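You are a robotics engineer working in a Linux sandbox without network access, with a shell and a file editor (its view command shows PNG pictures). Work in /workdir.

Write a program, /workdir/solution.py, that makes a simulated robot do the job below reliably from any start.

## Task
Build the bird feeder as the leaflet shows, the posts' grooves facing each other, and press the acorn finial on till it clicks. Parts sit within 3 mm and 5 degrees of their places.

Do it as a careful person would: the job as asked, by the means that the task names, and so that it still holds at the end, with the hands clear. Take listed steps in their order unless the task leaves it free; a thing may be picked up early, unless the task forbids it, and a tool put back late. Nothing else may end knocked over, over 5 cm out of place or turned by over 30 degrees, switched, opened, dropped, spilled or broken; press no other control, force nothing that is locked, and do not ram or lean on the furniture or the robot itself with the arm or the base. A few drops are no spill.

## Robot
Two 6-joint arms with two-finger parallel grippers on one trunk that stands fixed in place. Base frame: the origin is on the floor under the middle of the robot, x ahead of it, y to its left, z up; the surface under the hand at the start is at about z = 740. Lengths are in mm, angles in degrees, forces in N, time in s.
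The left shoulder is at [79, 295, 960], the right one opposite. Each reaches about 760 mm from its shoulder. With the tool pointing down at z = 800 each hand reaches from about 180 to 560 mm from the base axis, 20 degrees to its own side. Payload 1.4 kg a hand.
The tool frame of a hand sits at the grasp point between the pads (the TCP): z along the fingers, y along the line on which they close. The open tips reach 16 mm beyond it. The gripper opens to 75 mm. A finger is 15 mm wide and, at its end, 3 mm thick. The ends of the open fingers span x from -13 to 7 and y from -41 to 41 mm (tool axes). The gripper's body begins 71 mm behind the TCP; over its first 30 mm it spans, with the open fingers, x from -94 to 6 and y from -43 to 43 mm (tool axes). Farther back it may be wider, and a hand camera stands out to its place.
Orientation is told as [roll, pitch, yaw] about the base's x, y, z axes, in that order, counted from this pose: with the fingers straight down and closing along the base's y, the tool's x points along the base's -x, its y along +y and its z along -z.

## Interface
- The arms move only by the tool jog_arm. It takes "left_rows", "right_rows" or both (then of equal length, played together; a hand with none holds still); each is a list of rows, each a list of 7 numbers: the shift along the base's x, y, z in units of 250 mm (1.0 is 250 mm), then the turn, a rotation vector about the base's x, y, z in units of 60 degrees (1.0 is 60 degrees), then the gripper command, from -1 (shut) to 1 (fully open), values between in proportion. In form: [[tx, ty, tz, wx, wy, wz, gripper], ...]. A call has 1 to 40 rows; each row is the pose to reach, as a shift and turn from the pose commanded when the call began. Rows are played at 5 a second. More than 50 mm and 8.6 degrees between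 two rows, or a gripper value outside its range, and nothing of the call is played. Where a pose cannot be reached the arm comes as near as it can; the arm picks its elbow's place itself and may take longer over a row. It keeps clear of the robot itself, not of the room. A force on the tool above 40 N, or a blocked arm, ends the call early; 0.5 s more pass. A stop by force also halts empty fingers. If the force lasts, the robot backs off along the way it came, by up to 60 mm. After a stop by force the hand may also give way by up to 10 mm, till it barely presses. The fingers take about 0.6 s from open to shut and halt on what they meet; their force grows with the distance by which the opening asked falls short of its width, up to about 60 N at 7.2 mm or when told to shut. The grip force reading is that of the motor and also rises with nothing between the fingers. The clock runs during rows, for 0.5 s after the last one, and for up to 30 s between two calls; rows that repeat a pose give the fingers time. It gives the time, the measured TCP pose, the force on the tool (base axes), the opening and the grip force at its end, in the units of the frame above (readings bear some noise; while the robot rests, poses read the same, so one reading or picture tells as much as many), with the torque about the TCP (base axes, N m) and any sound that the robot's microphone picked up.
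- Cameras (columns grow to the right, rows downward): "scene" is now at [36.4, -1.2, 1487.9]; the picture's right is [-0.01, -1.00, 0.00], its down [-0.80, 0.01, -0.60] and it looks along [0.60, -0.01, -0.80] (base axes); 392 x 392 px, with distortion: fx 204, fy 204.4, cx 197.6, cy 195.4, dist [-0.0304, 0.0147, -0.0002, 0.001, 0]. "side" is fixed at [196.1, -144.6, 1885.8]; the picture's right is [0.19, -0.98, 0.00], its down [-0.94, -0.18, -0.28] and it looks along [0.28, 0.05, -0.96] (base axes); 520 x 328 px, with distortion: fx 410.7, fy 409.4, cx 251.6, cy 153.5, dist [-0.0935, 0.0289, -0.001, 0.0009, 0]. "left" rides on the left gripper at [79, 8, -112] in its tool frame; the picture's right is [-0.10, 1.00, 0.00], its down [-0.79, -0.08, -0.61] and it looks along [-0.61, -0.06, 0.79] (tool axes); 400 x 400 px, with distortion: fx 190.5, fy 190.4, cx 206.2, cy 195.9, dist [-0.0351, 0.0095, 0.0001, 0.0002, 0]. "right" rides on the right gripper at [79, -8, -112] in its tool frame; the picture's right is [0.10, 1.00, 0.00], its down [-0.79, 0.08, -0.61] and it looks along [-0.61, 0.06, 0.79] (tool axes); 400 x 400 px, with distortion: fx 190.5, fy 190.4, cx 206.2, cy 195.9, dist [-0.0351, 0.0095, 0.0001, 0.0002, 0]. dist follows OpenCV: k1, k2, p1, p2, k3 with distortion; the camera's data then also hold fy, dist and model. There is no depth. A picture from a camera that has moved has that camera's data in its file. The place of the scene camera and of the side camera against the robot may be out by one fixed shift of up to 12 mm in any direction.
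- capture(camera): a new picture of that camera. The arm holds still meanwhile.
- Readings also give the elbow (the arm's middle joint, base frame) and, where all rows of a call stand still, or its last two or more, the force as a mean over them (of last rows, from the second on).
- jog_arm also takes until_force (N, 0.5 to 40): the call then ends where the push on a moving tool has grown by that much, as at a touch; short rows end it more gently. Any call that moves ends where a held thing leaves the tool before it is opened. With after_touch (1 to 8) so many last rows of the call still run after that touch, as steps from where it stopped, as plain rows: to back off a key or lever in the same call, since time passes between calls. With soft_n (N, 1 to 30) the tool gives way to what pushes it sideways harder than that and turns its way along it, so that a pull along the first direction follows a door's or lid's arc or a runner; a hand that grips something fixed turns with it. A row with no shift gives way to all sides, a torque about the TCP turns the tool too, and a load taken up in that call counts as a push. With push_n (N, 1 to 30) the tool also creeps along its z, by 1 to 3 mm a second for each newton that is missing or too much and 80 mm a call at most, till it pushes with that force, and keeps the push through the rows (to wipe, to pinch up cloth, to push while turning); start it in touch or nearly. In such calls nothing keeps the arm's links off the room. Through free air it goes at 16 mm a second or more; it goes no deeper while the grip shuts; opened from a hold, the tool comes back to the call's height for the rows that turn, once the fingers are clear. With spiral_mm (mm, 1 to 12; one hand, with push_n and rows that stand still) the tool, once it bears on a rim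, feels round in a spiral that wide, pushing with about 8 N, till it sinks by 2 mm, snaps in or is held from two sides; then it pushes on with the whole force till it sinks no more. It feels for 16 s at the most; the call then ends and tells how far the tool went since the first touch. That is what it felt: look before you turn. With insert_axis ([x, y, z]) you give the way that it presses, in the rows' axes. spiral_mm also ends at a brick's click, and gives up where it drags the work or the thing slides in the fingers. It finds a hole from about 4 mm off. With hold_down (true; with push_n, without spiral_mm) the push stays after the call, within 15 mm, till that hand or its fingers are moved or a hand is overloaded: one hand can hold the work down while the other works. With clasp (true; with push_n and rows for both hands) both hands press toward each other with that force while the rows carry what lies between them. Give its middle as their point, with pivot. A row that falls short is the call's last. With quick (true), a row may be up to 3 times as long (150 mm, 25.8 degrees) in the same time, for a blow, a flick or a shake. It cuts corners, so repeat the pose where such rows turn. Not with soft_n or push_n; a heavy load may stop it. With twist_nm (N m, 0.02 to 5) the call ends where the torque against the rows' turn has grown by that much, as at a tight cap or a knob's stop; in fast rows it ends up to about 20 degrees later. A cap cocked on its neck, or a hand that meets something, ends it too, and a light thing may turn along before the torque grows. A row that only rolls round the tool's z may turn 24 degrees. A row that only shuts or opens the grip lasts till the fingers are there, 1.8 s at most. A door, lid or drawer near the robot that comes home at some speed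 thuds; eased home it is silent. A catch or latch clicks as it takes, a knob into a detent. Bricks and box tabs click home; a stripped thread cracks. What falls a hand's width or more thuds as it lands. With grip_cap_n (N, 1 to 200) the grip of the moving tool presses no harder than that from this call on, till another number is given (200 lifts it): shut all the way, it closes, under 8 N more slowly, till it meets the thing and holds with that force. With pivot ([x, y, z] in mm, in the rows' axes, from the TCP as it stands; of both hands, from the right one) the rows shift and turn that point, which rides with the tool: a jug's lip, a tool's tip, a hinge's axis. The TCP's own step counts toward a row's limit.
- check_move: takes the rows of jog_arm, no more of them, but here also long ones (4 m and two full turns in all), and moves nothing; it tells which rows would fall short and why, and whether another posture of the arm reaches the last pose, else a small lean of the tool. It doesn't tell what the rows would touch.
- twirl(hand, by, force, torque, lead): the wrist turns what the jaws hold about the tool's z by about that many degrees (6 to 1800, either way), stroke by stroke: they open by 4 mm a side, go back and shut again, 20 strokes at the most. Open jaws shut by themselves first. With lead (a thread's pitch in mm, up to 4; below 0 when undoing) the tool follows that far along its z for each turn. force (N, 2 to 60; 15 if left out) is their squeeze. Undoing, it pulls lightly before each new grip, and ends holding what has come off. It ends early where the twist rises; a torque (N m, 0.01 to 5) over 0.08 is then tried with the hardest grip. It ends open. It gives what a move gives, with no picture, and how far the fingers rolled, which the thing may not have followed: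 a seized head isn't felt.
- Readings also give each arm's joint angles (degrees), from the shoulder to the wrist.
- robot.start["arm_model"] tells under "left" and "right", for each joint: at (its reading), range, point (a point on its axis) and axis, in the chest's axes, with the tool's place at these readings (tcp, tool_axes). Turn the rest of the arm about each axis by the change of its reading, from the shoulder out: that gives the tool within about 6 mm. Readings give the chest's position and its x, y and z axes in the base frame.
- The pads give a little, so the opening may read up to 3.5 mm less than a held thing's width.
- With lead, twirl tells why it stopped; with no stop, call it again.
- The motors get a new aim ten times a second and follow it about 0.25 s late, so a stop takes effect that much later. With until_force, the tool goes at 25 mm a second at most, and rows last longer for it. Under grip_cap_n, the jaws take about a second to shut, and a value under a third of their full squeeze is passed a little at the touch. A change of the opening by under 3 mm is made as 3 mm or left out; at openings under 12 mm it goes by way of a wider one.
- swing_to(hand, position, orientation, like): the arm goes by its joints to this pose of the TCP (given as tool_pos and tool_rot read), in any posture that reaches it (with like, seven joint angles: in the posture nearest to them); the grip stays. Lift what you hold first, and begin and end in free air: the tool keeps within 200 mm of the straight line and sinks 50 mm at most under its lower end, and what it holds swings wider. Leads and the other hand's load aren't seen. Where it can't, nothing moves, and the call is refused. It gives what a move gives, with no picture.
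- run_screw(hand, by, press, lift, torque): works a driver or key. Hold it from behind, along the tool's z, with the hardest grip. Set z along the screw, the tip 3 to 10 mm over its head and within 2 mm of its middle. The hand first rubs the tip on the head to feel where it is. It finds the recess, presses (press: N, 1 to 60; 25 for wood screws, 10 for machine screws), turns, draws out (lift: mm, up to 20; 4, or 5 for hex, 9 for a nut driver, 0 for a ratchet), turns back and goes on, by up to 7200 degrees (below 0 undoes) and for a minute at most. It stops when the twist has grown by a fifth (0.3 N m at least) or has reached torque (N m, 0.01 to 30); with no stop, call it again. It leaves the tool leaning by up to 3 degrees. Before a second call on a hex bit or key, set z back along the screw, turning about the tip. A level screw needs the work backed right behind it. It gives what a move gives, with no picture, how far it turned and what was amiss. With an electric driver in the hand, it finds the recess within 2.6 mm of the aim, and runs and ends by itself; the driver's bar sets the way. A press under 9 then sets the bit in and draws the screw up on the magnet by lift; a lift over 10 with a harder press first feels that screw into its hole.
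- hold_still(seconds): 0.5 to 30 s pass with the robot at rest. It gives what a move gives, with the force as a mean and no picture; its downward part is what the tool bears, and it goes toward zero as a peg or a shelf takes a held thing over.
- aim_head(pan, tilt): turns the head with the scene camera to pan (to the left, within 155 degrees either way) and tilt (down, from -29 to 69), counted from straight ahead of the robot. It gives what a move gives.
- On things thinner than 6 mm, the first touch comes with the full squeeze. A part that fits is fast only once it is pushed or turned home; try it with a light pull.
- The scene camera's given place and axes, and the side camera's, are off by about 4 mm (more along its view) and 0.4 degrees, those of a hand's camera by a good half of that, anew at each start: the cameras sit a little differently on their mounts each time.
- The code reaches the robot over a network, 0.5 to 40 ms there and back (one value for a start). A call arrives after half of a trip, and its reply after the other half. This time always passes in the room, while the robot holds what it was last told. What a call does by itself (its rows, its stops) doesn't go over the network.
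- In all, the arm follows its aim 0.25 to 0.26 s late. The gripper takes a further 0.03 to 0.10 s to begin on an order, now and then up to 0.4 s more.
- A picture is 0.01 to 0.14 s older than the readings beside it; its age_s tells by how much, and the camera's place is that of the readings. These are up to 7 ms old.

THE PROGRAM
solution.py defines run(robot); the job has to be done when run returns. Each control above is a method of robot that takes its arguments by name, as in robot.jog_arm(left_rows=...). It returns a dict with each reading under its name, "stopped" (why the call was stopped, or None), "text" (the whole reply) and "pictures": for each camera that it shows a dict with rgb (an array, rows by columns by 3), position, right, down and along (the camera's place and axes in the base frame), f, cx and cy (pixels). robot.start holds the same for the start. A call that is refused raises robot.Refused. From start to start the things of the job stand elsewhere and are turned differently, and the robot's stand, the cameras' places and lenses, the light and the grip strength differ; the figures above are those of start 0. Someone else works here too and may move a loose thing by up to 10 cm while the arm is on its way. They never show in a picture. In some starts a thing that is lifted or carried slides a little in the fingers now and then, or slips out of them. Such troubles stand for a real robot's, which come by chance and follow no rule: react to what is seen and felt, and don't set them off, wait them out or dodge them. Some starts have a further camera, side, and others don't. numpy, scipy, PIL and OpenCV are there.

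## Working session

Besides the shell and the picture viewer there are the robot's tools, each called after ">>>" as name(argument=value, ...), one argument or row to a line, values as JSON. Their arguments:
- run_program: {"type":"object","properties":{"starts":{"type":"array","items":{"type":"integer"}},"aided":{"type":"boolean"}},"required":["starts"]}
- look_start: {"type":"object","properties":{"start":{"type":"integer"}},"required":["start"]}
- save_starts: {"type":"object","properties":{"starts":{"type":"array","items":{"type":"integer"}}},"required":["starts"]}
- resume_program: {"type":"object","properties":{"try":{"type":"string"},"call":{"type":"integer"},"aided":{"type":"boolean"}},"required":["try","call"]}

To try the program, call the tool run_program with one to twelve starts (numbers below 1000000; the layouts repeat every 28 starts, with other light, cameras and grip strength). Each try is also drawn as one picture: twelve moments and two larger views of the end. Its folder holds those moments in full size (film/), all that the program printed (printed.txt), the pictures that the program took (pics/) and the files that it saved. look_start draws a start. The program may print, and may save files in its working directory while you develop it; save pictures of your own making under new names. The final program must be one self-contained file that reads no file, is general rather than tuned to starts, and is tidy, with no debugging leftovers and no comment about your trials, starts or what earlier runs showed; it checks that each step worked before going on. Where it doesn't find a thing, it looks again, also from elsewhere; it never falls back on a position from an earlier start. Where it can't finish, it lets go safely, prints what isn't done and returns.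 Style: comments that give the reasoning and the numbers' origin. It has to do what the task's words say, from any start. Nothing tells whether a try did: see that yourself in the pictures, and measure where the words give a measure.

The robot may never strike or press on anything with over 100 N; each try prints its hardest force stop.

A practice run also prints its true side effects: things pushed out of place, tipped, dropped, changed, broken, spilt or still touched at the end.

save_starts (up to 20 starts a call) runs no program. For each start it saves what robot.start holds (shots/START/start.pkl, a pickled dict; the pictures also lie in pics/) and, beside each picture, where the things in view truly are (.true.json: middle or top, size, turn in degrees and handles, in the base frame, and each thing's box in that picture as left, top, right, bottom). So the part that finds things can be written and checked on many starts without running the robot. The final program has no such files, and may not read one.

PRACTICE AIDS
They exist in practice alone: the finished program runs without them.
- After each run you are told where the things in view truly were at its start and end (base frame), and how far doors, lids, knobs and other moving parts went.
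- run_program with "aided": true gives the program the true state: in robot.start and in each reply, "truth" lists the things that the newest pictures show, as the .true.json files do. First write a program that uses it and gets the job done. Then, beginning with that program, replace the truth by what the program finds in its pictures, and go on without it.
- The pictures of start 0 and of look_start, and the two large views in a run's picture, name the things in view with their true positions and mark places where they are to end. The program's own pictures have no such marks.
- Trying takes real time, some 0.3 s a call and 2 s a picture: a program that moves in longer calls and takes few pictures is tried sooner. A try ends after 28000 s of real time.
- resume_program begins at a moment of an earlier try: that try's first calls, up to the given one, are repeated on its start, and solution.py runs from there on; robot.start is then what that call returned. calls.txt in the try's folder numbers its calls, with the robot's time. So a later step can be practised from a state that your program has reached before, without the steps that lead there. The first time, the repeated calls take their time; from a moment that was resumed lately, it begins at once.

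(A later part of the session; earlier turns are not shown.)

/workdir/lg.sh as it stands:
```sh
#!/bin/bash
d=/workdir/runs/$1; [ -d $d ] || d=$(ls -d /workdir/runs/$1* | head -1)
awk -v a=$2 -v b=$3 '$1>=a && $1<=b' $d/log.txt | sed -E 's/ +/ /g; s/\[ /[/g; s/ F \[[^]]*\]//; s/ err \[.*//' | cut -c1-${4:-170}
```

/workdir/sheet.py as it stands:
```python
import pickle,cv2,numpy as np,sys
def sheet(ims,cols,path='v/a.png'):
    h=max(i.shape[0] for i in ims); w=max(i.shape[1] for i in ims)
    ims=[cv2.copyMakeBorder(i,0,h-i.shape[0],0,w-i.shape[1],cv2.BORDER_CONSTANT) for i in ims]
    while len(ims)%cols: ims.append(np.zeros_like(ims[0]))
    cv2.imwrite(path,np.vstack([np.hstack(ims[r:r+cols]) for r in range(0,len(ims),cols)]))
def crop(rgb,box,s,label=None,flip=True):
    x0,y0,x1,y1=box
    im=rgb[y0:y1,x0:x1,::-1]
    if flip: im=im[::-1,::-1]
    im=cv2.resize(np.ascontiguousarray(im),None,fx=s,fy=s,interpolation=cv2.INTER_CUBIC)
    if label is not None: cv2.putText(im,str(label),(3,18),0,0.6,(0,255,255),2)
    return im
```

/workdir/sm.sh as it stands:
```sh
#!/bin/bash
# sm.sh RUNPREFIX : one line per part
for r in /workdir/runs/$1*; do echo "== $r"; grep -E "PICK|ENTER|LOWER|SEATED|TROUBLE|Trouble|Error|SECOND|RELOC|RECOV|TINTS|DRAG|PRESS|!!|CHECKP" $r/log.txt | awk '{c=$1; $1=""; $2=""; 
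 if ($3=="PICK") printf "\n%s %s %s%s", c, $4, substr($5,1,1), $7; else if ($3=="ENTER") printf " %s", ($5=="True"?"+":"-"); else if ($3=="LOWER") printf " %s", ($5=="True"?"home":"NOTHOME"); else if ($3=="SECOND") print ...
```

>>> run_program(
  starts=[144,145,146,147,148,149,150,151,152,153,154,155],
)

```text
start 144: the program ran to its end; ended at 700 s after 339 calls; force stops 0; side effects: none; picture: runs/033_start144/film.png
truly, at the start (base frame, mm): feeder base middle [446.0, -40.0, 758.0], turned -1.0 degrees; seed cone middle [628.0, -173.0, 758.0], turned -121.0 degrees; grooved post middle [606.0, 275.0, 813.0], turned -78.0 degrees; grooved post middle [619.0, 216.0, 813.0], turned -78.0 degrees; grooved post middle [631.0, 158.0, 813.0], turned -78.0 degrees; grooved post middle [643.0, 99.0, 813.0], turned -78.0 degrees; port wall middle [376.0, 327.0, 797.0], turned -10.0 degrees; window pane middle [355.0, 208.0, 797.0], turned -10.0 degrees; port wall middle [365.0, 267.0, 797.0], turned -10.0 degrees; window pane middle [345.0, 149.0, 797.0], turned -10.0 degrees; top frame middle [459.0, -355.0, 746.0], turned -112.0 degrees; feeder roof middle [716.0, -363.0, 787.0], turned -126.0 degrees; round cupola roof middle [361.0, -196.0, 749.0], turned -124.0 degrees; acorn finial middle [592.0, -41.0, 752.0], turned -1.0 degrees; panel rack middle [360.0, 238.0, 754.0], turned -100.0 degrees; post rack middle [625.0, 187.0, 753.0], turned -78.0 degrees
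truly, at the end (base frame, mm): feeder base middle [446.0, -40.0, 758.0], turned -1.0 degrees; seed cone middle [446.0, -41.0, 782.0], turned -85.0 degrees; grooved post middle [496.0, -91.0, 811.0], turned 89.0 degrees; grooved post middle [497.0, 9.0, 811.0], turned 179.0 degrees; grooved post middle [395.0, -89.0, 811.0], turned -1.0 degrees; grooved post middle [397.0, 11.0, 811.0], turned -93.0 degrees; port wall middle [497.0, -42.0, 813.0], turned -91.0 degrees; window pane middle [447.0, 10.0, 813.0], turned -1.0 degrees; port wall middle [396.0, -40.0, 813.0], turned -90.0 degrees; window pane middle [445.0, -90.0, 813.0], turned -1.0 degrees; top frame middle [446.0, -40.0, 870.0], turned -91.0 degrees; feeder roof middle [446.0, -41.0, 915.0], turned -91.0 degrees; round cupola roof middle [445.0, -41.0, 943.0], turned -156.0 degrees; acorn finial middle [446.0, -41.0, 970.0], turned 167.0 degrees; panel rack middle [360.0, 238.0, 754.0], turned -100.0 degrees
The feeder is built, and the acorn has clicked.
calls 339 pics 92 sim 700 real 987 cpu 41

start 145: the program ran to its end; ended at 802 s after 404 calls; force stops 0; side effects: none; picture: runs/033_start145/film.png
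truly, at the start (base frame, mm): feeder base middle [409.0, -7.0, 758.0], turned -152.0 degrees; seed cone middle [509.0, -185.0, 758.0], turned 19.0 degrees; grooved post middle [634.0, 345.0, 813.0], turned -87.0 degrees; grooved post middle [638.0, 286.0, 813.0], turned -87.0 degrees; grooved post middle [641.0, 226.0, 813.0], turned -87.0 degrees; grooved post middle [645.0, 166.0, 813.0], turned -87.0 degrees; port wall middle [466.0, 406.0, 797.0], turned -4.0 degrees; window pane middle [457.0, 286.0, 797.0], turned -4.0 degrees; port wall middle [461.0, 346.0, 797.0], turned -4.0 degrees; window pane middle [453.0, 226.0, 797.0], turned -4.0 degrees; top frame middle [347.0, -341.0, 746.0], turned 179.0 degrees; feeder roof middle [562.0, -425.0, 787.0], turned -88.0 degrees; round cupola roof middle [604.0, -55.0, 749.0], turned -92.0 degrees; acorn finial middle [566.0, -274.0, 752.0], turned 94.0 degrees; panel rack middle [459.0, 316.0, 754.0], turned -94.0 degrees
truly, at the end (base frame, mm): feeder base middle [411.0, -2.0, 758.0], turned -153.0 degrees; seed cone middle [410.0, -1.0, 782.0], turned 38.0 degrees; grooved post middle [343.0, 20.0, 811.0], turned -62.0 degrees; grooved post middle [432.0, 66.0, 811.0], turned -153.0 degrees; grooved post middle [389.0, -69.0, 811.0], turned 27.0 degrees; grooved post middle [478.0, -23.0, 811.0], turned 118.0 degrees; port wall middle [387.0, 43.0, 813.0], turned 27.0 degrees; window pane middle [366.0, -26.0, 813.0], turned -62.0 degrees; port wall middle [433.0, -47.0, 813.0], turned 28.0 degrees; window pane middle [455.0, 20.0, 813.0], turned -63.0 degrees; top frame middle [411.0, -2.0, 870.0], turned -152.0 degrees; feeder roof middle [410.0, -2.0, 915.0], turned -62.0 degrees; round cupola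 roof middle [410.0, -2.0, 943.0], turned -45.0 degrees; acorn finial middle [410.0, -2.0, 970.0], turned -121.0 degrees; panel rack middle [459.0, 316.0, 754.0], turned -94.0 degrees
357 the right arm cannot reach
The feeder is built, and the acorn has clicked.
calls 404 pics 105 sim 802 real 1151 cpu 47

start 146: the program ran to its end; ended at 702 s after 342 calls; force stops 0; side effects: none; picture: runs/033_start146/film.png
truly, at the start (base frame, mm): feeder base middle [345.0, -49.0, 758.0], turned 93.0 degrees; seed cone middle [448.0, -204.0, 758.0], turned 166.0 degrees; grooved post middle [612.0, 251.0, 813.0], turned -96.0 degrees; grooved post middle [606.0, 192.0, 813.0], turned -96.0 degrees; grooved post middle [599.0, 132.0, 813.0], turned -96.0 degrees; grooved post middle [593.0, 73.0, 813.0], turned -96.0 degrees; port wall middle [421.0, 299.0, 797.0], turned -26.0 degrees; window pane middle [368.0, 191.0, 797.0], turned -26.0 degrees; port wall middle [394.0, 245.0, 797.0], turned -26.0 degrees; window pane middle [342.0, 137.0, 797.0], turned -26.0 degrees; top frame middle [357.0, -432.0, 746.0], turned 73.0 degrees; feeder roof middle [545.0, -372.0, 787.0], turned 171.0 degrees; round cupola roof middle [328.0, -282.0, 749.0], turned -79.0 degrees; acorn finial middle [526.0, -240.0, 752.0], turned -66.0 degrees; panel rack middle [381.0, 218.0, 754.0], turned -116.0 degrees
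truly, at the end (base frame, mm): feeder base middle [345.0, -49.0, 758.0], turned 93.0 degrees; seed cone middle [345.0, -50.0, 782.0], turned -166.0 degrees; grooved post middle [293.0, -1.0, 811.0], turned -87.0 degrees; grooved post middle [298.0, -102.0, 811.0], turned 3.0 degrees; grooved post middle [393.0, 4.0, 811.0], turned -177.0 degrees; grooved post middle [398.0, -96.0, 811.0], turned 93.0 degrees; port wall middle [348.0, -98.0, 813.0], turned 3.0 degrees; window pane middle [395.0, -46.0, 813.0], turned -87.0 degrees; port wall middle [344.0, 1.0, 813.0], turned 2.0 degrees; window pane middle [296.0, -51.0, 813.0], turned -87.0 degrees; top frame middle [345.0, -49.0, 870.0], turned 93.0 degrees; feeder roof middle [345.0, -48.0, 915.0], turned -177.0 degrees; round cupola roof middle [345.0, -48.0, 943.0], turned -76.0 degrees; acorn finial middle [345.0, -48.0, 970.0], turned -133.0 degrees; panel rack middle [381.0, 218.0, 754.0], turned -116.0 degrees
The feeder is built, and the acorn has clicked.
calls 342 pics 95 sim 702 real 1003 cpu 41

start 147: the program ran to its end; ended at 664 s after 319 calls; force stops 0; side effects: none; picture: runs/033_start147/film.png
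truly, at the start (base frame, mm): feeder base middle [455.0, -34.0, 758.0], turned 90.0 degrees; seed cone middle [276.0, -154.0, 758.0], turned -120.0 degrees; grooved post middle [504.0, 402.0, 813.0], turned -72.0 degrees; grooved post middle [523.0, 345.0, 813.0], turned -72.0 degrees; grooved post middle [542.0, 288.0, 813.0], turned -72.0 degrees; grooved post middle [560.0, 231.0, 813.0], turned -72.0 degrees; port wall middle [349.0, 340.0, 797.0], turned 0.0 degrees; window pane middle [349.0, 220.0, 797.0], turned 0.0 degrees; port wall middle [349.0, 280.0, 797.0], turned 0.0 degrees; window pane middle [350.0, 160.0, 797.0], turned 0.0 degrees; top frame middle [307.0, -393.0, 746.0], turned 65.0 degrees; feeder roof middle [523.0, -449.0, 787.0], turned -107.0 degrees; round cupola roof middle [516.0, -296.0, 749.0], turned -120.0 degrees; acorn finial middle [292.0, 61.0, 752.0], turned -137.0 degrees; panel rack middle [349.0, 250.0, 754.0], turned -90.0 degrees; post rack middle [532.0, 316.0, 753.0], turned -72.0 degrees
truly, at the end (base frame, mm): feeder base middle [455.0, -34.0, 758.0], turned 90.0 degrees; seed cone middle [455.0, -34.0, 782.0], turned -85.0 degrees; grooved post middle [405.0, 16.0, 811.0], turned -90.0 degrees; grooved post middle [505.0, 16.0, 811.0], turned 180.0 degrees; grooved post middle [504.0, -85.0, 811.0], turned 89.0 degrees; grooved post middle [404.0, -84.0, 811.0], turned 0.0 degrees; port wall middle [404.0, -34.0, 813.0], turned -90.0 degrees; window pane middle [454.0, 16.0, 813.0], turned 0.0 degrees; port wall middle [505.0, -35.0, 813.0], turned -90.0 degrees; window pane middle [453.0, -84.0, 813.0], turned -1.0 degrees; top frame middle [454.0, -35.0, 870.0], turned -1.0 degrees; feeder roof middle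 [454.0, -35.0, 915.0], turned -91.0 degrees; round cupola roof middle [454.0, -36.0, 943.0], turned -79.0 degrees; acorn finial middle [454.0, -35.0, 970.0], turned 134.0 degrees; panel rack middle [349.0, 250.0, 754.0], turned -90.0 degrees
223 the frame is not where it was
The feeder is built, and the acorn has clicked.
calls 319 pics 91 sim 664 real 959 cpu 40

start 148: the program ran to its end; ended at 787 s after 380 calls; force stops 0; side effects: none; picture: runs/033_start148/film.png
truly, at the start (base frame, mm): feeder base middle [513.0, -50.0, 758.0], turned 105.0 degrees; seed cone middle [335.0, -72.0, 758.0], turned -100.0 degrees; grooved post middle [635.0, 320.0, 813.0], turned -112.0 degrees; grooved post middle [613.0, 264.0, 813.0], turned -112.0 degrees; grooved post middle [591.0, 209.0, 813.0], turned -112.0 degrees; grooved post middle [569.0, 153.0, 813.0], turned -112.0 degrees; port wall middle [376.0, 294.0, 797.0], turned -1.0 degrees; window pane middle [374.0, 174.0, 797.0], turned -1.0 degrees; port wall middle [375.0, 234.0, 797.0], turned -1.0 degrees; window pane middle [373.0, 114.0, 797.0], turned -1.0 degrees; top frame middle [435.0, -374.0, 746.0], turned 178.0 degrees; feeder roof middle [735.0, -408.0, 787.0], turned 33.0 degrees; round cupola roof middle [335.0, -222.0, 749.0], turned -47.0 degrees; acorn finial middle [562.0, -284.0, 752.0], turned -170.0 degrees; panel rack middle [374.0, 204.0, 754.0], turned -91.0 degrees; post rack middle [602.0, 236.0, 753.0], turned -112.0 degrees
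truly, at the end (base frame, mm): feeder base middle [493.0, -50.0, 758.0], turned 117.0 degrees; seed cone middle [493.0, -50.0, 782.0], turned -108.0 degrees; grooved post middle [425.0, -28.0, 811.0], turned -64.0 degrees; grooved post middle [514.0, 18.0, 811.0], turned -153.0 degrees; grooved post middle [471.0, -118.0, 811.0], turned 28.0 degrees; grooved post middle [560.0, -71.0, 811.0], turned 117.0 degrees; port wall middle [469.0, -5.0, 813.0], turned 27.0 degrees; window pane middle [538.0, -27.0, 813.0], turned -63.0 degrees; port wall middle [515.0, -95.0, 813.0], turned 27.0 degrees; window pane middle [448.0, -73.0, 813.0], turned -63.0 degrees; top frame middle [492.0, -50.0, 870.0], turned -153.0 degrees; feeder roof middle [493.0, -50.0, 915.0], turned 27.0 degrees; round cupola roof middle [492.0, -50.0, 943.0], turned -75.0 degrees; acorn finial middle [493.0, -50.0, 970.0], turned -173.0 degrees; panel rack middle [374.0, 204.0, 754.0], turned -91.0 degrees
The feeder is built, and the acorn has clicked.
calls 380 pics 108 sim 787 real 1112 cpu 61

start 149: the program ran to its end; ended at 747 s after 354 calls; force stops 0; side effects: none; picture: runs/033_start149/film.png
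truly, at the start (base frame, mm): feeder base middle [401.0, -53.0, 758.0], turned -88.0 degrees; seed cone middle [567.0, -18.0, 758.0], turned -105.0 degrees; grooved post middle [581.0, 261.0, 813.0], turned -81.0 degrees; grooved post middle [590.0, 202.0, 813.0], turned -81.0 degrees; grooved post middle [599.0, 143.0, 813.0], turned -81.0 degrees; grooved post middle [608.0, 83.0, 813.0], turned -81.0 degrees; port wall middle [354.0, 278.0, 797.0], turned 21.0 degrees; window pane middle [397.0, 166.0, 797.0], turned 21.0 degrees; port wall middle [376.0, 222.0, 797.0], turned 21.0 degrees; window pane middle [419.0, 110.0, 797.0], turned 21.0 degrees; top frame middle [353.0, -439.0, 746.0], turned -118.0 degrees; feeder roof middle [561.0, -367.0, 787.0], turned 170.0 degrees; round cupola roof middle [515.0, -199.0, 749.0], turned 162.0 degrees; acorn finial middle [330.0, -211.0, 752.0], turned -142.0 degrees; panel rack middle [386.0, 194.0, 754.0], turned -69.0 degrees; post rack middle [595.0, 172.0, 753.0], turned -81.0 degrees
truly, at the end (base frame, mm): feeder base middle [402.0, -53.0, 758.0], turned -88.0 degrees; seed cone middle [401.0, -53.0, 782.0], turned -121.0 degrees; grooved post middle [450.0, -1.0, 811.0], turned -178.0 degrees; grooved post middle [453.0, -101.0, 811.0], turned 92.0 degrees; grooved post middle [353.0, -104.0, 811.0], turned 1.0 degrees; grooved post middle [350.0, -4.0, 811.0], turned -88.0 degrees; port wall middle [403.0, -103.0, 813.0], turned 2.0 degrees; window pane middle [352.0, -54.0, 813.0], turned -88.0 degrees; port wall middle [399.0, -2.0, 813.0], turned 2.0 degrees; window pane middle [451.0, -50.0, 813.0], turned 92.0 degrees; top frame middle [401.0, -52.0, 870.0], turned -88.0 degrees; feeder roof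 middle [400.0, -51.0, 915.0], turned -178.0 degrees; round cupola roof middle [400.0, -52.0, 943.0], turned -179.0 degrees; acorn finial middle [400.0, -51.0, 970.0], turned -168.0 degrees
The feeder is built, and the acorn has clicked.
calls 354 pics 99 sim 747 real 1111 cpu 48

start 150: the program ran to its end; ended at 647 s after 324 calls; force stops 0; side effects: none; picture: runs/033_start150/film.png
truly, at the start (base frame, mm): feeder base middle [318.0, 13.0, 758.0], turned -9.0 degrees; seed cone middle [512.0, -6.0, 758.0], turned -140.0 degrees; grooved post middle [559.0, 373.0, 813.0], turned -115.0 degrees; grooved post middle [533.0, 318.0, 813.0], turned -115.0 degrees; grooved post middle [508.0, 264.0, 813.0], turned -115.0 degrees; grooved post middle [482.0, 210.0, 813.0], turned -115.0 degrees; port wall middle [254.0, 350.0, 797.0], turned 17.0 degrees; window pane middle [290.0, 236.0, 797.0], turned 17.0 degrees; port wall middle [272.0, 293.0, 797.0], turned 17.0 degrees; window pane middle [308.0, 178.0, 797.0], turned 17.0 degrees; top frame middle [309.0, -399.0, 746.0], turned 4.0 degrees; feeder roof middle [537.0, -385.0, 787.0], turned 40.0 degrees; round cupola roof middle [581.0, -114.0, 749.0], turned -35.0 degrees; acorn finial middle [422.0, -134.0, 752.0], turned -150.0 degrees; panel rack middle [281.0, 264.0, 754.0], turned -73.0 degrees; post rack middle [520.0, 291.0, 753.0], turned -115.0 degrees
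truly, at the end (base frame, mm): feeder base middle [318.0, 13.0, 758.0], turned -9.0 degrees; seed cone middle [318.0, 13.0, 782.0], turned -127.0 degrees; grooved post middle [276.0, 71.0, 811.0], turned -99.0 degrees; grooved post middle [260.0, -28.0, 811.0], turned -9.0 degrees; grooved post middle [375.0, 55.0, 811.0], turned 171.0 degrees; grooved post middle [359.0, -44.0, 811.0], turned 81.0 degrees; port wall middle [367.0, 6.0, 813.0], turned -99.0 degrees; window pane middle [325.0, 63.0, 813.0], turned -9.0 degrees; port wall middle [268.0, 22.0, 813.0], turned -99.0 degrees; window pane middle [309.0, -35.0, 813.0], turned -9.0 degrees; top frame middle [317.0, 14.0, 870.0], turned 171.0 degrees; feeder roof middle [318.0, 15.0, 915.0], turned 171.0 degrees; round cupola roof middle [317.0, 15.0, 943.0], turned -13.0 degrees; acorn finial middle [318.0, 15.0, 970.0], turned -130.0 degrees; panel rack middle [281.0, 264.0, 754.0], turned -73.0 degrees; post rack middle [520.0, 291.0, 753.0], turned -115.0 degrees
115 the left hand met something
The feeder is built, and the acorn has clicked.
calls 324 pics 84 sim 647 real 992 cpu 36

start 151: the program ran to its end; ended at 662 s after 321 calls; force stops 0; side effects: none; picture: runs/033_start151/film.png
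truly, at the start (base frame, mm): feeder base middle [417.0, 92.0, 758.0], turned 0.0 degrees; seed cone middle [595.0, -173.0, 758.0], turned 104.0 degrees; grooved post middle [558.0, 335.0, 813.0], turned -86.0 degrees; grooved post middle [562.0, 276.0, 813.0], turned -86.0 degrees; grooved post middle [566.0, 216.0, 813.0], turned -86.0 degrees; grooved post middle [570.0, 156.0, 813.0], turned -86.0 degrees; port wall middle [378.0, 411.0, 797.0], turned 5.0 degrees; window pane middle [387.0, 291.0, 797.0], turned 5.0 degrees; port wall middle [383.0, 351.0, 797.0], turned 5.0 degrees; window pane middle [392.0, 232.0, 797.0], turned 5.0 degrees; top frame middle [403.0, -225.0, 746.0], turned -178.0 degrees; feeder roof middle [598.0, -394.0, 787.0], turned -112.0 degrees; round cupola roof middle [632.0, -50.0, 749.0], turned -117.0 degrees; acorn finial middle [348.0, -82.0, 752.0], turned -138.0 degrees; panel rack middle [385.0, 321.0, 754.0], turned -85.0 degrees; post rack middle [564.0, 246.0, 753.0], turned -86.0 degrees
truly, at the end (base frame, mm): feeder base middle [417.0, 92.0, 758.0], turned 0.0 degrees; seed cone middle [418.0, 92.0, 782.0], turned 126.0 degrees; grooved post middle [367.0, 142.0, 811.0], turned -92.0 degrees; grooved post middle [367.0, 42.0, 811.0], turned 0.0 degrees; grooved post middle [468.0, 142.0, 811.0], turned -179.0 degrees; grooved post middle [467.0, 42.0, 811.0], turned 91.0 degrees; port wall middle [467.0, 93.0, 813.0], turned -91.0 degrees; window pane middle [417.0, 142.0, 813.0], turned 0.0 degrees; port wall middle [367.0, 93.0, 813.0], turned -90.0 degrees; window pane middle [416.0, 42.0, 813.0], turned 0.0 degrees; top frame middle [417.0, 92.0, 870.0], turned -90.0 degrees; feeder roof middle [417.0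, 92.0, 915.0], turned -1.0 degrees; round cupola roof middle [418.0, 93.0, 943.0], turned -86.0 degrees; acorn finial middle [417.0, 92.0, 970.0], turned -154.0 degrees; panel rack middle [385.0, 321.0, 754.0], turned -85.0 degrees
The feeder is built, and the acorn has clicked.
calls 321 pics 90 sim 662 real 978 cpu 46

start 152: the program ran to its end; ended at 743 s after 368 calls; force stops 0; side effects: none; picture: runs/033_start152/film.png
truly, at the start (base frame, mm): feeder base middle [427.0, -13.0, 758.0], turned 171.0 degrees; seed cone middle [456.0, -168.0, 758.0], turned 56.0 degrees; grooved post middle [626.0, 323.0, 813.0], turned -100.0 degrees; grooved post middle [615.0, 264.0, 813.0], turned -100.0 degrees; grooved post middle [605.0, 205.0, 813.0], turned -100.0 degrees; grooved post middle [594.0, 146.0, 813.0], turned -100.0 degrees; port wall middle [435.0, 323.0, 797.0], turned 5.0 degrees; window pane middle [445.0, 203.0, 797.0], turned 5.0 degrees; port wall middle [440.0, 263.0, 797.0], turned 5.0 degrees; window pane middle [449.0, 143.0, 797.0], turned 5.0 degrees; top frame middle [370.0, -383.0, 746.0], turned 171.0 degrees; feeder roof middle [551.0, -382.0, 787.0], turned -1.0 degrees; round cupola roof middle [643.0, -74.0, 749.0], turned -99.0 degrees; acorn finial middle [413.0, -249.0, 752.0], turned 169.0 degrees; panel rack middle [442.0, 233.0, 754.0], turned -85.0 degrees
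truly, at the end (base frame, mm): feeder base middle [430.0, -13.0, 758.0], turned -177.0 degrees; seed cone middle [430.0, -14.0, 782.0], turned 79.0 degrees; grooved post middle [377.0, 34.0, 811.0], turned -87.0 degrees; grooved post middle [382.0, -66.0, 811.0], turned 4.0 degrees; grooved post middle [477.0, 39.0, 811.0], turned -177.0 degrees; grooved post middle [482.0, -61.0, 811.0], turned 93.0 degrees; port wall middle [480.0, -10.0, 813.0], turned -88.0 degrees; window pane middle [428.0, 38.0, 813.0], turned 3.0 degrees; port wall middle [379.0, -15.0, 813.0], turned -87.0 degrees; window pane middle [433.0, -63.0, 813.0], turned 3.0 degrees; top frame middle [430.0, -13.0, 870.0], turned -177.0 degrees; feeder roof middle [429.0, -12.0, 915.0], turned 3.0 degrees; round cupola roof middle [429.0, -12.0, 943.0], turned -89.0 degrees; acorn finial middle [429.0, -12.0, 970.0], turned -147.0 degrees; panel rack middle [442.0, 233.0, 754.0], turned -85.0 degrees
The feeder is built, and the acorn has clicked.
calls 368 pics 102 sim 743 real 1071 cpu 46

start 153: the program ran to its end; ended at 688 s after 330 calls; force stops 0; side effects: none; picture: runs/033_start153/film.png
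truly, at the start (base frame, mm): feeder base middle [420.0, 55.0, 758.0], turned -94.0 degrees; seed cone middle [431.0, -114.0, 758.0], turned 23.0 degrees; grooved post middle [502.0, 382.0, 813.0], turned -96.0 degrees; grooved post middle [495.0, 322.0, 813.0], turned -96.0 degrees; grooved post middle [489.0, 263.0, 813.0], turned -96.0 degrees; grooved post middle [483.0, 203.0, 813.0], turned -96.0 degrees; port wall middle [363.0, 380.0, 797.0], turned 2.0 degrees; window pane middle [366.0, 260.0, 797.0], turned 2.0 degrees; port wall middle [365.0, 320.0, 797.0], turned 2.0 degrees; window pane middle [368.0, 200.0, 797.0], turned 2.0 degrees; top frame middle [291.0, -259.0, 746.0], turned 157.0 degrees; feeder roof middle [605.0, -315.0, 787.0], turned 96.0 degrees; round cupola roof middle [216.0, -61.0, 749.0], turned 63.0 degrees; acorn finial middle [236.0, 138.0, 752.0], turned -99.0 degrees; panel rack middle [366.0, 290.0, 754.0], turned -88.0 degrees; post rack middle [492.0, 292.0, 753.0], turned -96.0 degrees
truly, at the end (base frame, mm): feeder base middle [420.0, 55.0, 758.0], turned -94.0 degrees; seed cone middle [420.0, 56.0, 782.0], turned 40.0 degrees; grooved post middle [373.0, 109.0, 811.0], turned -94.0 degrees; grooved post middle [366.0, 9.0, 811.0], turned -4.0 degrees; grooved post middle [474.0, 102.0, 811.0], turned 176.0 degrees; grooved post middle [467.0, 2.0, 811.0], turned 86.0 degrees; port wall middle [470.0, 53.0, 813.0], turned -94.0 degrees; port wall middle [370.0, 60.0, 813.0], turned -94.0 degrees; window pane middle [417.0, 6.0, 813.0], turned -4.0 degrees; top frame middle [420.0, 56.0, 870.0], turned 86.0 degrees; feeder roof middle [420.0, 57.0, 915.0], turned 176.0 degrees; round cupola roof middle [420.0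, 57.0, 943.0], turned 140.0 degrees; acorn finial middle [420.0, 57.0, 970.0], turned 148.0 degrees; panel rack middle [365.0, 291.0, 754.0], turned -88.0 degrees; post rack middle [492.0, 292.0, 753.0], turned -96.0 degrees
The feeder is built, and the acorn has clicked.
calls 330 pics 93 sim 688 real 1048 cpu 43

start 154: the program ran to its end; ended at 861 s after 360 calls; force stops 1, the hardest at 51 N; side effects: none; picture: runs/033_start154/film.png
truly, at the start (base frame, mm): feeder base middle [492.0, -34.0, 758.0], turned 76.0 degrees; seed cone middle [657.0, -33.0, 758.0], turned 69.0 degrees; grooved post middle [537.0, 362.0, 813.0], turned -90.0 degrees; grooved post middle [538.0, 302.0, 813.0], turned -90.0 degrees; grooved post middle [538.0, 242.0, 813.0], turned -90.0 degrees; grooved post middle [538.0, 182.0, 813.0], turned -90.0 degrees; port wall middle [401.0, 303.0, 797.0], turned -2.0 degrees; window pane middle [398.0, 183.0, 797.0], turned -2.0 degrees; port wall middle [399.0, 243.0, 797.0], turned -2.0 degrees; window pane middle [396.0, 124.0, 797.0], turned -2.0 degrees; top frame middle [429.0, -253.0, 746.0], turned -87.0 degrees; feeder roof middle [571.0, -462.0, 787.0], turned 64.0 degrees; round cupola roof middle [321.0, -76.0, 749.0], turned 26.0 degrees; acorn finial middle [582.0, -202.0, 752.0], turned -58.0 degrees; panel rack middle [398.0, 213.0, 754.0], turned -92.0 degrees; post rack middle [538.0, 272.0, 753.0], turned -90.0 degrees
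truly, at the end (base frame, mm): feeder base middle [498.0, -35.0, 758.0], turned 118.0 degrees; seed cone middle [498.0, -35.0, 782.0], turned 105.0 degrees; grooved post middle [430.0, -14.0, 811.0], turned -62.0 degrees; grooved post middle [519.0, 32.0, 811.0], turned -152.0 degrees; grooved post middle [477.0, -103.0, 811.0], turned 28.0 degrees; grooved post middle [566.0, -57.0, 811.0], turned 118.0 degrees; port wall middle [404.0, 357.0, 760.0], turned -84.0 degrees; window pane middle [398.0, 183.0, 797.0], turned -2.0 degrees; port wall middle [521.0, -80.0, 813.0], turned 28.0 degrees; window pane middle [396.0, 123.0, 797.0], turned -2.0 degrees; top frame middle [429.0, -253.0, 746.0], turned -87.0 degrees; feeder roof middle [571.0, -462.0, 787.0], turned 64.0 degrees; round cupola roof middle [321.0, -76.0, 749.0], turned 26.0 degrees; acorn finial middle [582.0, -202.0, 752.0], turned -58.0 degrees; panel rack middle [398.0, 213.0, 754.0], turned -92.0 degrees
256 the left arm cannot reach
271 the wall met something
304 the wall does not go home
335 the wall does not go home
335 no hand can bring the wall to its place
335 no hand can bring the wall to its place
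335 no hand can bring the wall to its place
335 no hand can bring the wall to its place
335 no hand can bring the wall to its place
Giving up, as no hand can bring the wall to its place. Not done: wall, pane, pane, frame, roof, cupola, acorn, the acorn's click
calls 360 pics 83 sim 861 real 1356 cpu 66

start 155: the program ran to its end; ended at 878 s after 418 calls; force stops 0; side effects: none; picture: runs/033_start155/film.png
truly, at the start (base frame, mm): feeder base middle [598.0, 14.0, 758.0], turned 129.0 degrees; seed cone middle [378.0, 50.0, 758.0], turned 154.0 degrees; grooved post middle [527.0, 373.0, 813.0], turned -83.0 degrees; grooved post middle [535.0, 314.0, 813.0], turned -83.0 degrees; grooved post middle [542.0, 254.0, 813.0], turned -83.0 degrees; grooved post middle [549.0, 194.0, 813.0], turned -83.0 degrees; port wall middle [422.0, 431.0, 797.0], turned -4.0 degrees; window pane middle [414.0, 311.0, 797.0], turned -4.0 degrees; port wall middle [418.0, 371.0, 797.0], turned -4.0 degrees; window pane middle [410.0, 251.0, 797.0], turned -4.0 degrees; top frame middle [423.0, -381.0, 746.0], turned 92.0 degrees; feeder roof middle [595.0, -370.0, 787.0], turned 177.0 degrees; round cupola roof middle [514.0, -198.0, 749.0], turned -165.0 degrees; acorn finial middle [596.0, -243.0, 752.0], turned 108.0 degrees; panel rack middle [416.0, 341.0, 754.0], turned -94.0 degrees
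truly, at the end (base frame, mm): feeder base middle [525.0, -9.0, 758.0], turned 116.0 degrees; seed cone middle [524.0, -8.0, 782.0], turned 111.0 degrees; grooved post middle [458.0, 15.0, 811.0], turned -64.0 degrees; grooved post middle [548.0, 58.0, 811.0], turned -154.0 degrees; grooved post middle [502.0, -76.0, 811.0], turned 26.0 degrees; grooved post middle [592.0, -32.0, 811.0], turned 116.0 degrees; port wall middle [548.0, -53.0, 813.0], turned 26.0 degrees; window pane middle [571.0, 13.0, 813.0], turned -64.0 degrees; port wall middle [504.0, 37.0, 813.0], turned 25.0 degrees; window pane middle [481.0, -30.0, 813.0], turned -64.0 degrees; top frame middle [525.0, -9.0, 870.0], turned 116.0 degrees; feeder roof middle [525.0, -10.0, 915.0], turned -154.0 degrees; round cupola roof middle [525.0, -9.0, 943.0], turned -167.0 degrees; acorn finial middle [525.0, -10.0, 970.0], turned -119.0 degrees; panel rack middle [416.0, 341.0, 754.0], turned -94.0 degrees
305 the frame is not where it was
The feeder is built, and the acorn has clicked.
calls 418 pics 116 sim 878 real 1249 cpu 62
```

```bash
cd /workdir && ./sm.sh 033_start154 | cut -c1-220; ./lg.sh 033_start154 225 275 190
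```

```text
== /workdir/runs/033_start154

    12  TINTS [('wall', 12, 0.1, array([390., 246.])), ('wall', 9, 0.07, array([391., 306.])), ('pane', 12, -0.12, array([389., 186.])), ('pane', 20, -0.13, array([387., 126.]))] ck12
12 cone r40 + home [ 0. -0.2 0.1] [0.3 0.1 0. ] ck32
    32  DRAG right [485.8 -31.2 739.9] -14 -> [485.8 -31.2 739.9] 31
    42  DRAGGED [489.4 -31. 740. ] 29
44 post l20 + home [-0. -0. 0.] [-0.2 0.1 0. ]
66 post r25 + home [-0.4 0. -0. ] [-0.1 -0.2 0.3] ck87
87 post l20 + home [-0.1 0. 0. ] [-0.1 -0.1 0.2]
108 post r5 + home [-0.1 -0.1 -0. ] [ 0.1 -0.1 0.5] ck131
131 post l20 + home [-0.2 -0. -0. ] [-0.1 -0.3 0.1] ck157
157 post l20 + home [-0.1 0.1 -0. ] [-0.3 -0.1 -0.7] ck175
175 wall l35 2nd + home [-0.3 -1.8 -1. ] [-2.3 -0. 0.2]
198 wall r30 2nd + home [-0.5 2.1 0.1] [2.3 0.8 0.3] ck224
224 wall l35 2nd + NOTHOME
    256  TROUBLE the left arm cannot reach 2nd +
    271  !! stopped in row 14 (left hand): the force on the tool passed its limit at 51 N (the readings are from after the stop); the commanded pose is now the measured one []
    271  TROUBLE the wall met something 2nd + NOTHOME
    304  TROUBLE the wall does not go home 2nd + NOTHOME
    335  TROUBLE the wall does not go home
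    335  TROUBLE no hand can bring the wall to its place
    335  TROUBLE no hand can bring the wall to its place
    335  TROUBLE no hand can bring the wall to its place
    335  TROUBLE no hand can bring the wall to its place
    335  TROUBLE no hand can bring the wall to its place 2nd + home
    358  misfit 1.49 RECOVER [ 3.9 -1.3 0.9] [-0.8 0.6 -0.3]
 225 451.5 travel r [207.1 -493.7 1010.3] q [-54.4 6.6 90.9 82.5 -0.1 -0.6]
 226 454.2 travel l [367.8 309.3 873.6] q [2.6 -7.5 140.9 9.8 -3.3 -0.5]
 227 454.2 confirm panel rack True 1460/0.94/0.92/4 
 227 454.2 pic 63 panel:618/0.98/2 post :432/1.00/1 pane:350/0.83/0 pane:174/0.96/0 post:244/0.59/1 post:223/0.91/1 
 227 454.2 confirm wall True 298/0.98/0.93/0 
 228 456.0 line l miss [1.1 -0.1 1. ] 
 229 456.0 confirm panel rack True 1480/0.93/0.93/2 
 229 456.0 pic 64 panel:589/0.98/1 post :449/1.00/0 pane:407/0.77/0 post:230/0.57/1 post:180/0.74/2 
 229 456.0 confirm wall True 328/0.98/0.95/2 
 230 457.5 line l miss [2.7 0.2 1.6] 
 231 458.6 line l miss [1.8 0.4 0.8] 
 232 460.2 grip 0 gap 3.1 
 233 462.3 line l miss [0.4 -0. -0.3] 
 233 462.3 SEAT wall [468.7 13.8 764. ]
 234 467.4 travel l [463.9 12. 979.1] q [-41.8 46.4 40.5 77.5 31.1 68.3]
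 235 467.4 confirm base True 2193/0.87/0.93/7 
 235 467.4 pic 65 base:559/0.74/0 post :420/0.99/2 panel:156/1.00/1 post:354/0.97/7 post:293/0.65/4 post:369/0.94/5 wall:214/0.83/2 pane:273/0.98/0 pane:205/0.97/0 rel [0.6 0.9 125. ] [0. -0
 235 467.4 confirm wall True 389/0.94/0.96/4 rel [2.9 0.7 124.9] [0. -1.5 -0.2] gap 3.1 doubt [0.3, 0.2, 0.4, 0.1, 0.2, 0.1]
 235 467.4 SECOND LOOK
 236 475.0 travel r [481.7 -95. 935.8] q [6.7 45.7 68.9 73.3 75.9 102. ]
 237 475.0 confirm base True 1692/0.81/0.93/2 
 237 475.0 pic 66 post:401/0.90/16 post:408/0.86/13 wall:202/0.83/1 post:331/0.77/2 post:252/0.91/5 rel [2.5 0.6 124.8] [0.1 -1.5 -0.3] gap 3.1
 237 475.0 confirm wall True 369/0.56/0.97/13 rel [-11.6 0.7 115.4] [0.1 0.8 -0.3] gap 3.1 doubt [0.3, 0.6, 0.3, 0.4, 0.3, 0.4]
 238 476.5 line l miss [0.1 1.7 3. ] rel [-1. -2. 111.] [-0.3 0.1 0. ] gap 3.1 
 239 477.6 line l miss [0.2 0.3 1.7] rel [-0.3 -0.2 112.3] [-0. -0. -0.] gap 3.1 
 240 477.6 confirm base True 2026/0.91/0.94/13 
 240 477.6 pic 67 base:546/0.88/0 post :434/0.99/2 post:281/0.89/0 post:243/0.89/4 post:381/0.95/5 wall:231/0.90/0 pane:199/0.99/1 pane:264/0.82/1 rel [-0.5 -0.1 112.4] [-0.1 0. -0.2] gap 3.
 240 477.6 confirm wall True 376/0.89/0.89/2 rel [18.5 -0.5 117.8] [-0.5 -7. -0. ] gap 3.1 doubt [1.7, 0.7, 2.4, 0.5, 1.0, 0.2]
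 241 479.5 line l miss [0.1 -1.4 2.4] rel [5.9 1.3 112.3] [0. -11.8 0.1] gap 3.1 
 242 481.1 stroke True corner [6.1 1.2 -5.9] rel [5.2 1.2 102.9] [0.1 -11.9 -0. ] gap 3.1
 243 486.8 stroke True corner [-6.5 -0.7 -6.8] rel [-6.5 -0.9 92.7] [-0.4 -0.7 0.2] gap 3.1
 243 486.8 sweep
 244 491.6 stroke True corner [-1.1 0.3 -8.7] rel [-1.1 0.3 91.3] [-0.2 -0. -0. ] gap 3.1
 244 491.6 ENTER wall True [0. 0.]
 245 495.7 stroke True corner [30.9 -14.9 -61.4] rel [30.9 -14.9 38.6] [-3.9 -6. 1. ] gap 3.1
 246 499.0 stroke True corner [2.3 -0.4 -20. ] rel [2.3 -0.4 80. ] [-0.4 -0.4 0.2] gap 3.1
 246 499.0 sweep
 247 503.8 stroke True corner [1.2 -1.4 -10.6] rel [1.2 -1.4 89.4] [-0.5 -0.2 0. ] gap 3.1
 248 507.7 stroke True corner [21.5 -9. -56.1] rel [21.5 -9. 43.9] [-2.8 -4.9 0.2] gap 3.1
 249 511.1 stroke True corner [4.9 -1.3 -19.4] rel [4.9 -1.3 80.6] [-0.3 -0.9 0.4] gap 3.1
 249 511.1 sweep
 250 515.8 stroke True corner [-2.1 -0.1 -13.4] rel [-2.1 -0.1 86.6] [-0.3 -0. -0. ] gap 3.1
 251 519.7 stroke True corner [22.8 -11.8 -63.8] rel [22.8 -11.8 36.2] [-3.5 -3.8 0.6] gap 3.1
 252 523.0 stroke True corner [1.9 -0.4 -20.5] rel [1.9 -0.4 79.5] [-0.2 -0.2 0.2] gap 3.1
 252 523.0 sweep
 253 527.8 stroke True corner [-0.4 0.4 -16.7] rel [-0.4 0.4 83.3] [0.4 0.1 -0.1] gap 3.1
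 254 531.5 stroke True corner [6.2 -23.3 -54.3] rel [6.2 -23.3 45.7] [-5.5 -1.7 -0.6] gap 3.1
 255 534.9 stroke True corner [1.2 0.7 -19.5] rel [1.2 0.7 80.5] [-0.1 -0.2 -0. ] gap 3.1
 255 534.9 sweep
 256 539.6 stroke True corner [0.7 1.5 -16.3] rel [0.7 1.5 83.7] [0.3 0.1 -0.1] gap 3.1
 256 539.6 LOWER wall False
 256 539.6 TROUBLE the left arm cannot reach
 256 539.6 SEAT wall [447.5 -53.9 764. ]
 257 546.9 travel r [206.2 -494.5 1007.9] q [-54.8 6.7 91.4 82. 0.1 -0.2]
 258 553.8 travel l [447.3 -52.4 978.3] q [-40.7 46. 41.3 64.3 -10.9 -16.4]
 259 553.8 confirm base True 2155/0.90/0.93/17 
 259 553.8 pic 68 base:655/0.83/2 frame:575/0.86/22 roof:169/0.91/0 post:242/0.72/10 post:228/0.93/0 post:168/0.99/1 post:353/0.87/6 wall:177/0.88/0 rel [-0.8 0.1 119.5] [0.2 0.3 0.1] gap 3.
 259 553.8 confirm wall True 535/0.64/0.78/10 rel [-38.3 -3.8 126.1] [-2.3 18.3 1. ] gap 3.1 doubt [1.0, 1.1, 2.4, 2.2, 1.2, 0.3]
 259 553.8 SECOND LOOK
 260 559.0 travel r [302.2 -116. 976.8] q [35.6 -37.4 148.2 5.7 5. 1.9]
 261 559.0 confirm base True 2398/0.87/0.95/3 
 261 559.0 pic 69 base:631/0.96/2 panel:349/0.99/5 post:432/0.76/4 post:471/0.82/5 post:294/0.96/0 post:316/0.74/0 pane:226/0.72/0 pane:175/0.66/0 rel [-38.1 -3.5 126.3] [-2.4 18.3 0.9] gap 
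 261 559.0 confirm wall True 283/0.68/0.78/18 rel [-14.1 -3.3 132. ] [-2.4 9.8 0.8] gap 3.1 doubt [0.7, 0.4, 0.5, 0.3, 0.4, 0.5]
 262 562.3 line l miss [-1.4 0.7 1. ] rel [0.8 0.4 113. ] [-0.4 0.3 -0.3] gap 3.1 
 263 562.3 confirm base True 2279/0.89/0.90/14 
 263 562.3 pic 70 base:681/0.92/4 frame:608/0.91/3 roof:262/0.88/2 post:267/0.84/5 post:288/0.71/0 post:475/0.94/22 wall:199/0.85/1 post:153/0.92/0 rel [0. 0.1 111.5] [-0. 0.4 -0.5] gap 3.1
 263 562.3 confirm wall True 542/0.60/0.80/2 rel [-24. 0.6 107.6] [-0.1 8.3 -0.2] gap 3.1 doubt [0.2, 0.3, 1.8, 1.4, 0.6, 0.2]
 264 564.8 line l miss [-1.8 0.2 -1.4] rel [-4.3 0.9 116.1] [-0.4 11.8 0.1] gap 3.1 
 265 566.3 stroke True corner [-8. -0.3 -5.3] rel [-7.1 -0.2 103.7] [-0.3 12.3 -0.1] gap 3.1
 266 572.6 stroke True corner [6.9 -0.5 -11.2] rel [6.9 -0.7 88.7] [0. 0.3 -0.2] gap 3.1
 266 572.6 sweep
 267 577.4 stroke True corner [-0. -0.7 -13.3] rel [-0. -0.7 86.7] [-0. 0.2 0.1] gap 3.1
 267 577.4 ENTER wall True [0. 0.]
 268 581.3 stroke True corner [28.7 12.2 -67.7] rel [28.7 12.2 32.3] [2.6 -5.9 0.1] gap 3.9
 269 584.6 stroke True corner [0.8 0.1 -21.3] rel [0.8 0.1 78.7] [0.1 -0.2 0.1] gap 3.1
 269 584.6 sweep
 270 589.4 stroke True corner [1.1 -0.3 -12.8] rel [1.1 -0.3 87.2] [-0. -0.3 -0.1] gap 3.1
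 271 592.6 !! stopped in row 14 (left hand): the force on the tool passed its limit at 51 N (the readings are from after the stop); the commanded pose is now the measured one []
 271 592.6 TROUBLE the wall met something
 271 592.6 SEAT wall [468.5 13.7 764. ]
 272 597.2 travel r [206.8 -494.7 1012.1] q [-54.6 7. 90.2 83. 0.1 -0.3]
 274 606.1 travel l [472.6 19.3 970.2] q [-43.8 43.4 50.8 68.6 41.3 66.5]
 275 606.1 confirm base True 1896/0.91/0.93/2 
 275 606.1 pic 71 post :474/0.98/2 base:444/0.85/2 post:332/0.71/10 post:447/0.97/0 wall:244/0.98/0 post:202/0.96/6 pane:188/0.87/2 pane:205/0.99/0 rel [-4.9 4.2 116.5] [-0.2 1.2 -0.4] gap 3
 275 606.1 confirm wall True 549/0.70/0.70/1 rel [-3.5 4.2 114.7] [-0.4 -5.4 -1. ] gap 3.1 doubt [1.0, 0.4, 1.7, 0.4, 1.1, 0.2]
 275 606.1 SECOND LOOK
```

View /workdir/runs/033_start154/film.png

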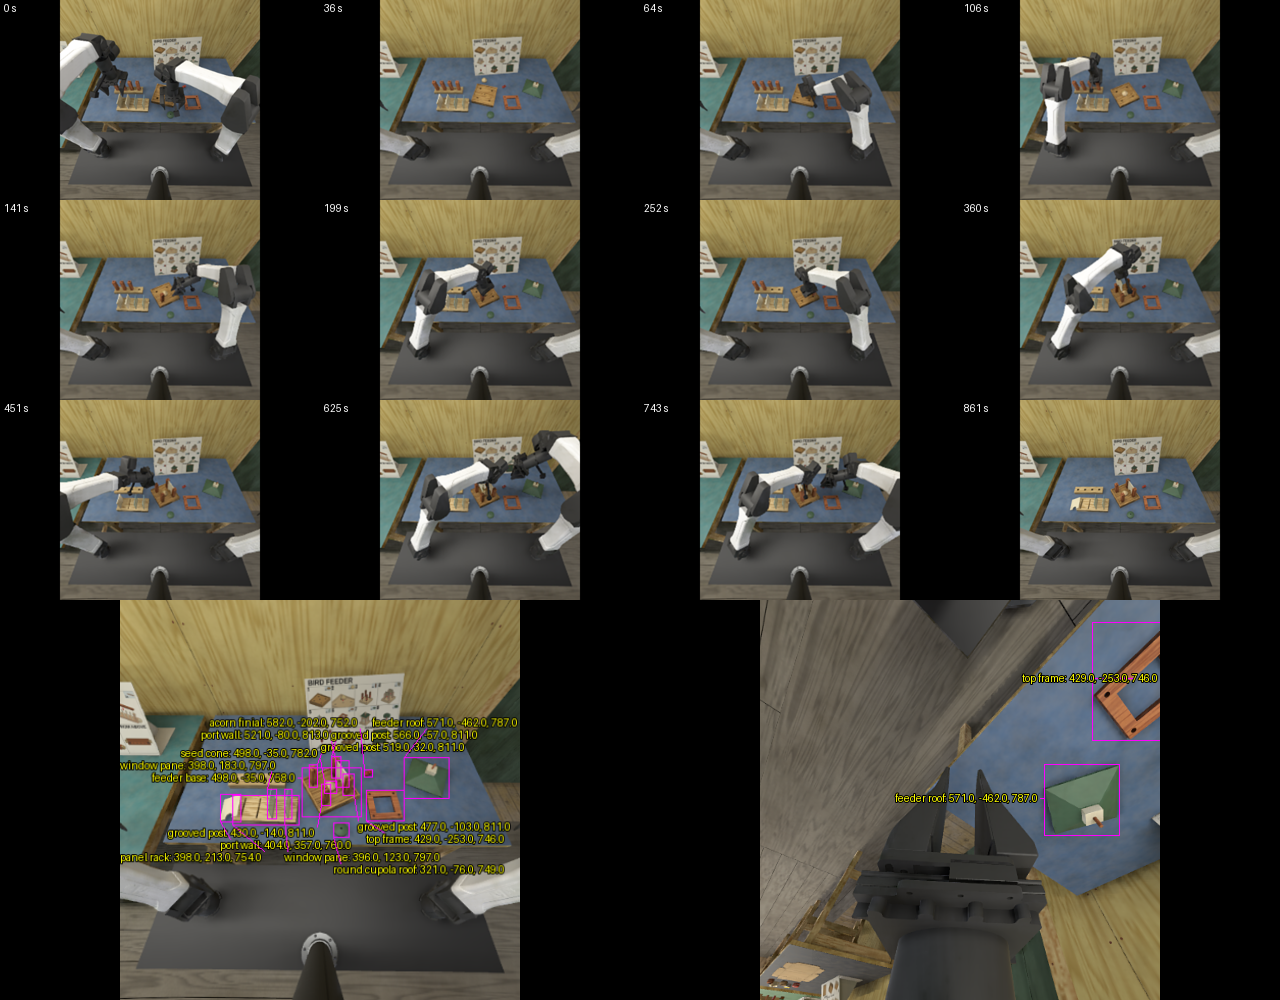

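```bash
cd /workdir && python3 show.py 033_start154 64-69 -c 3
```

```text
(no output)
```

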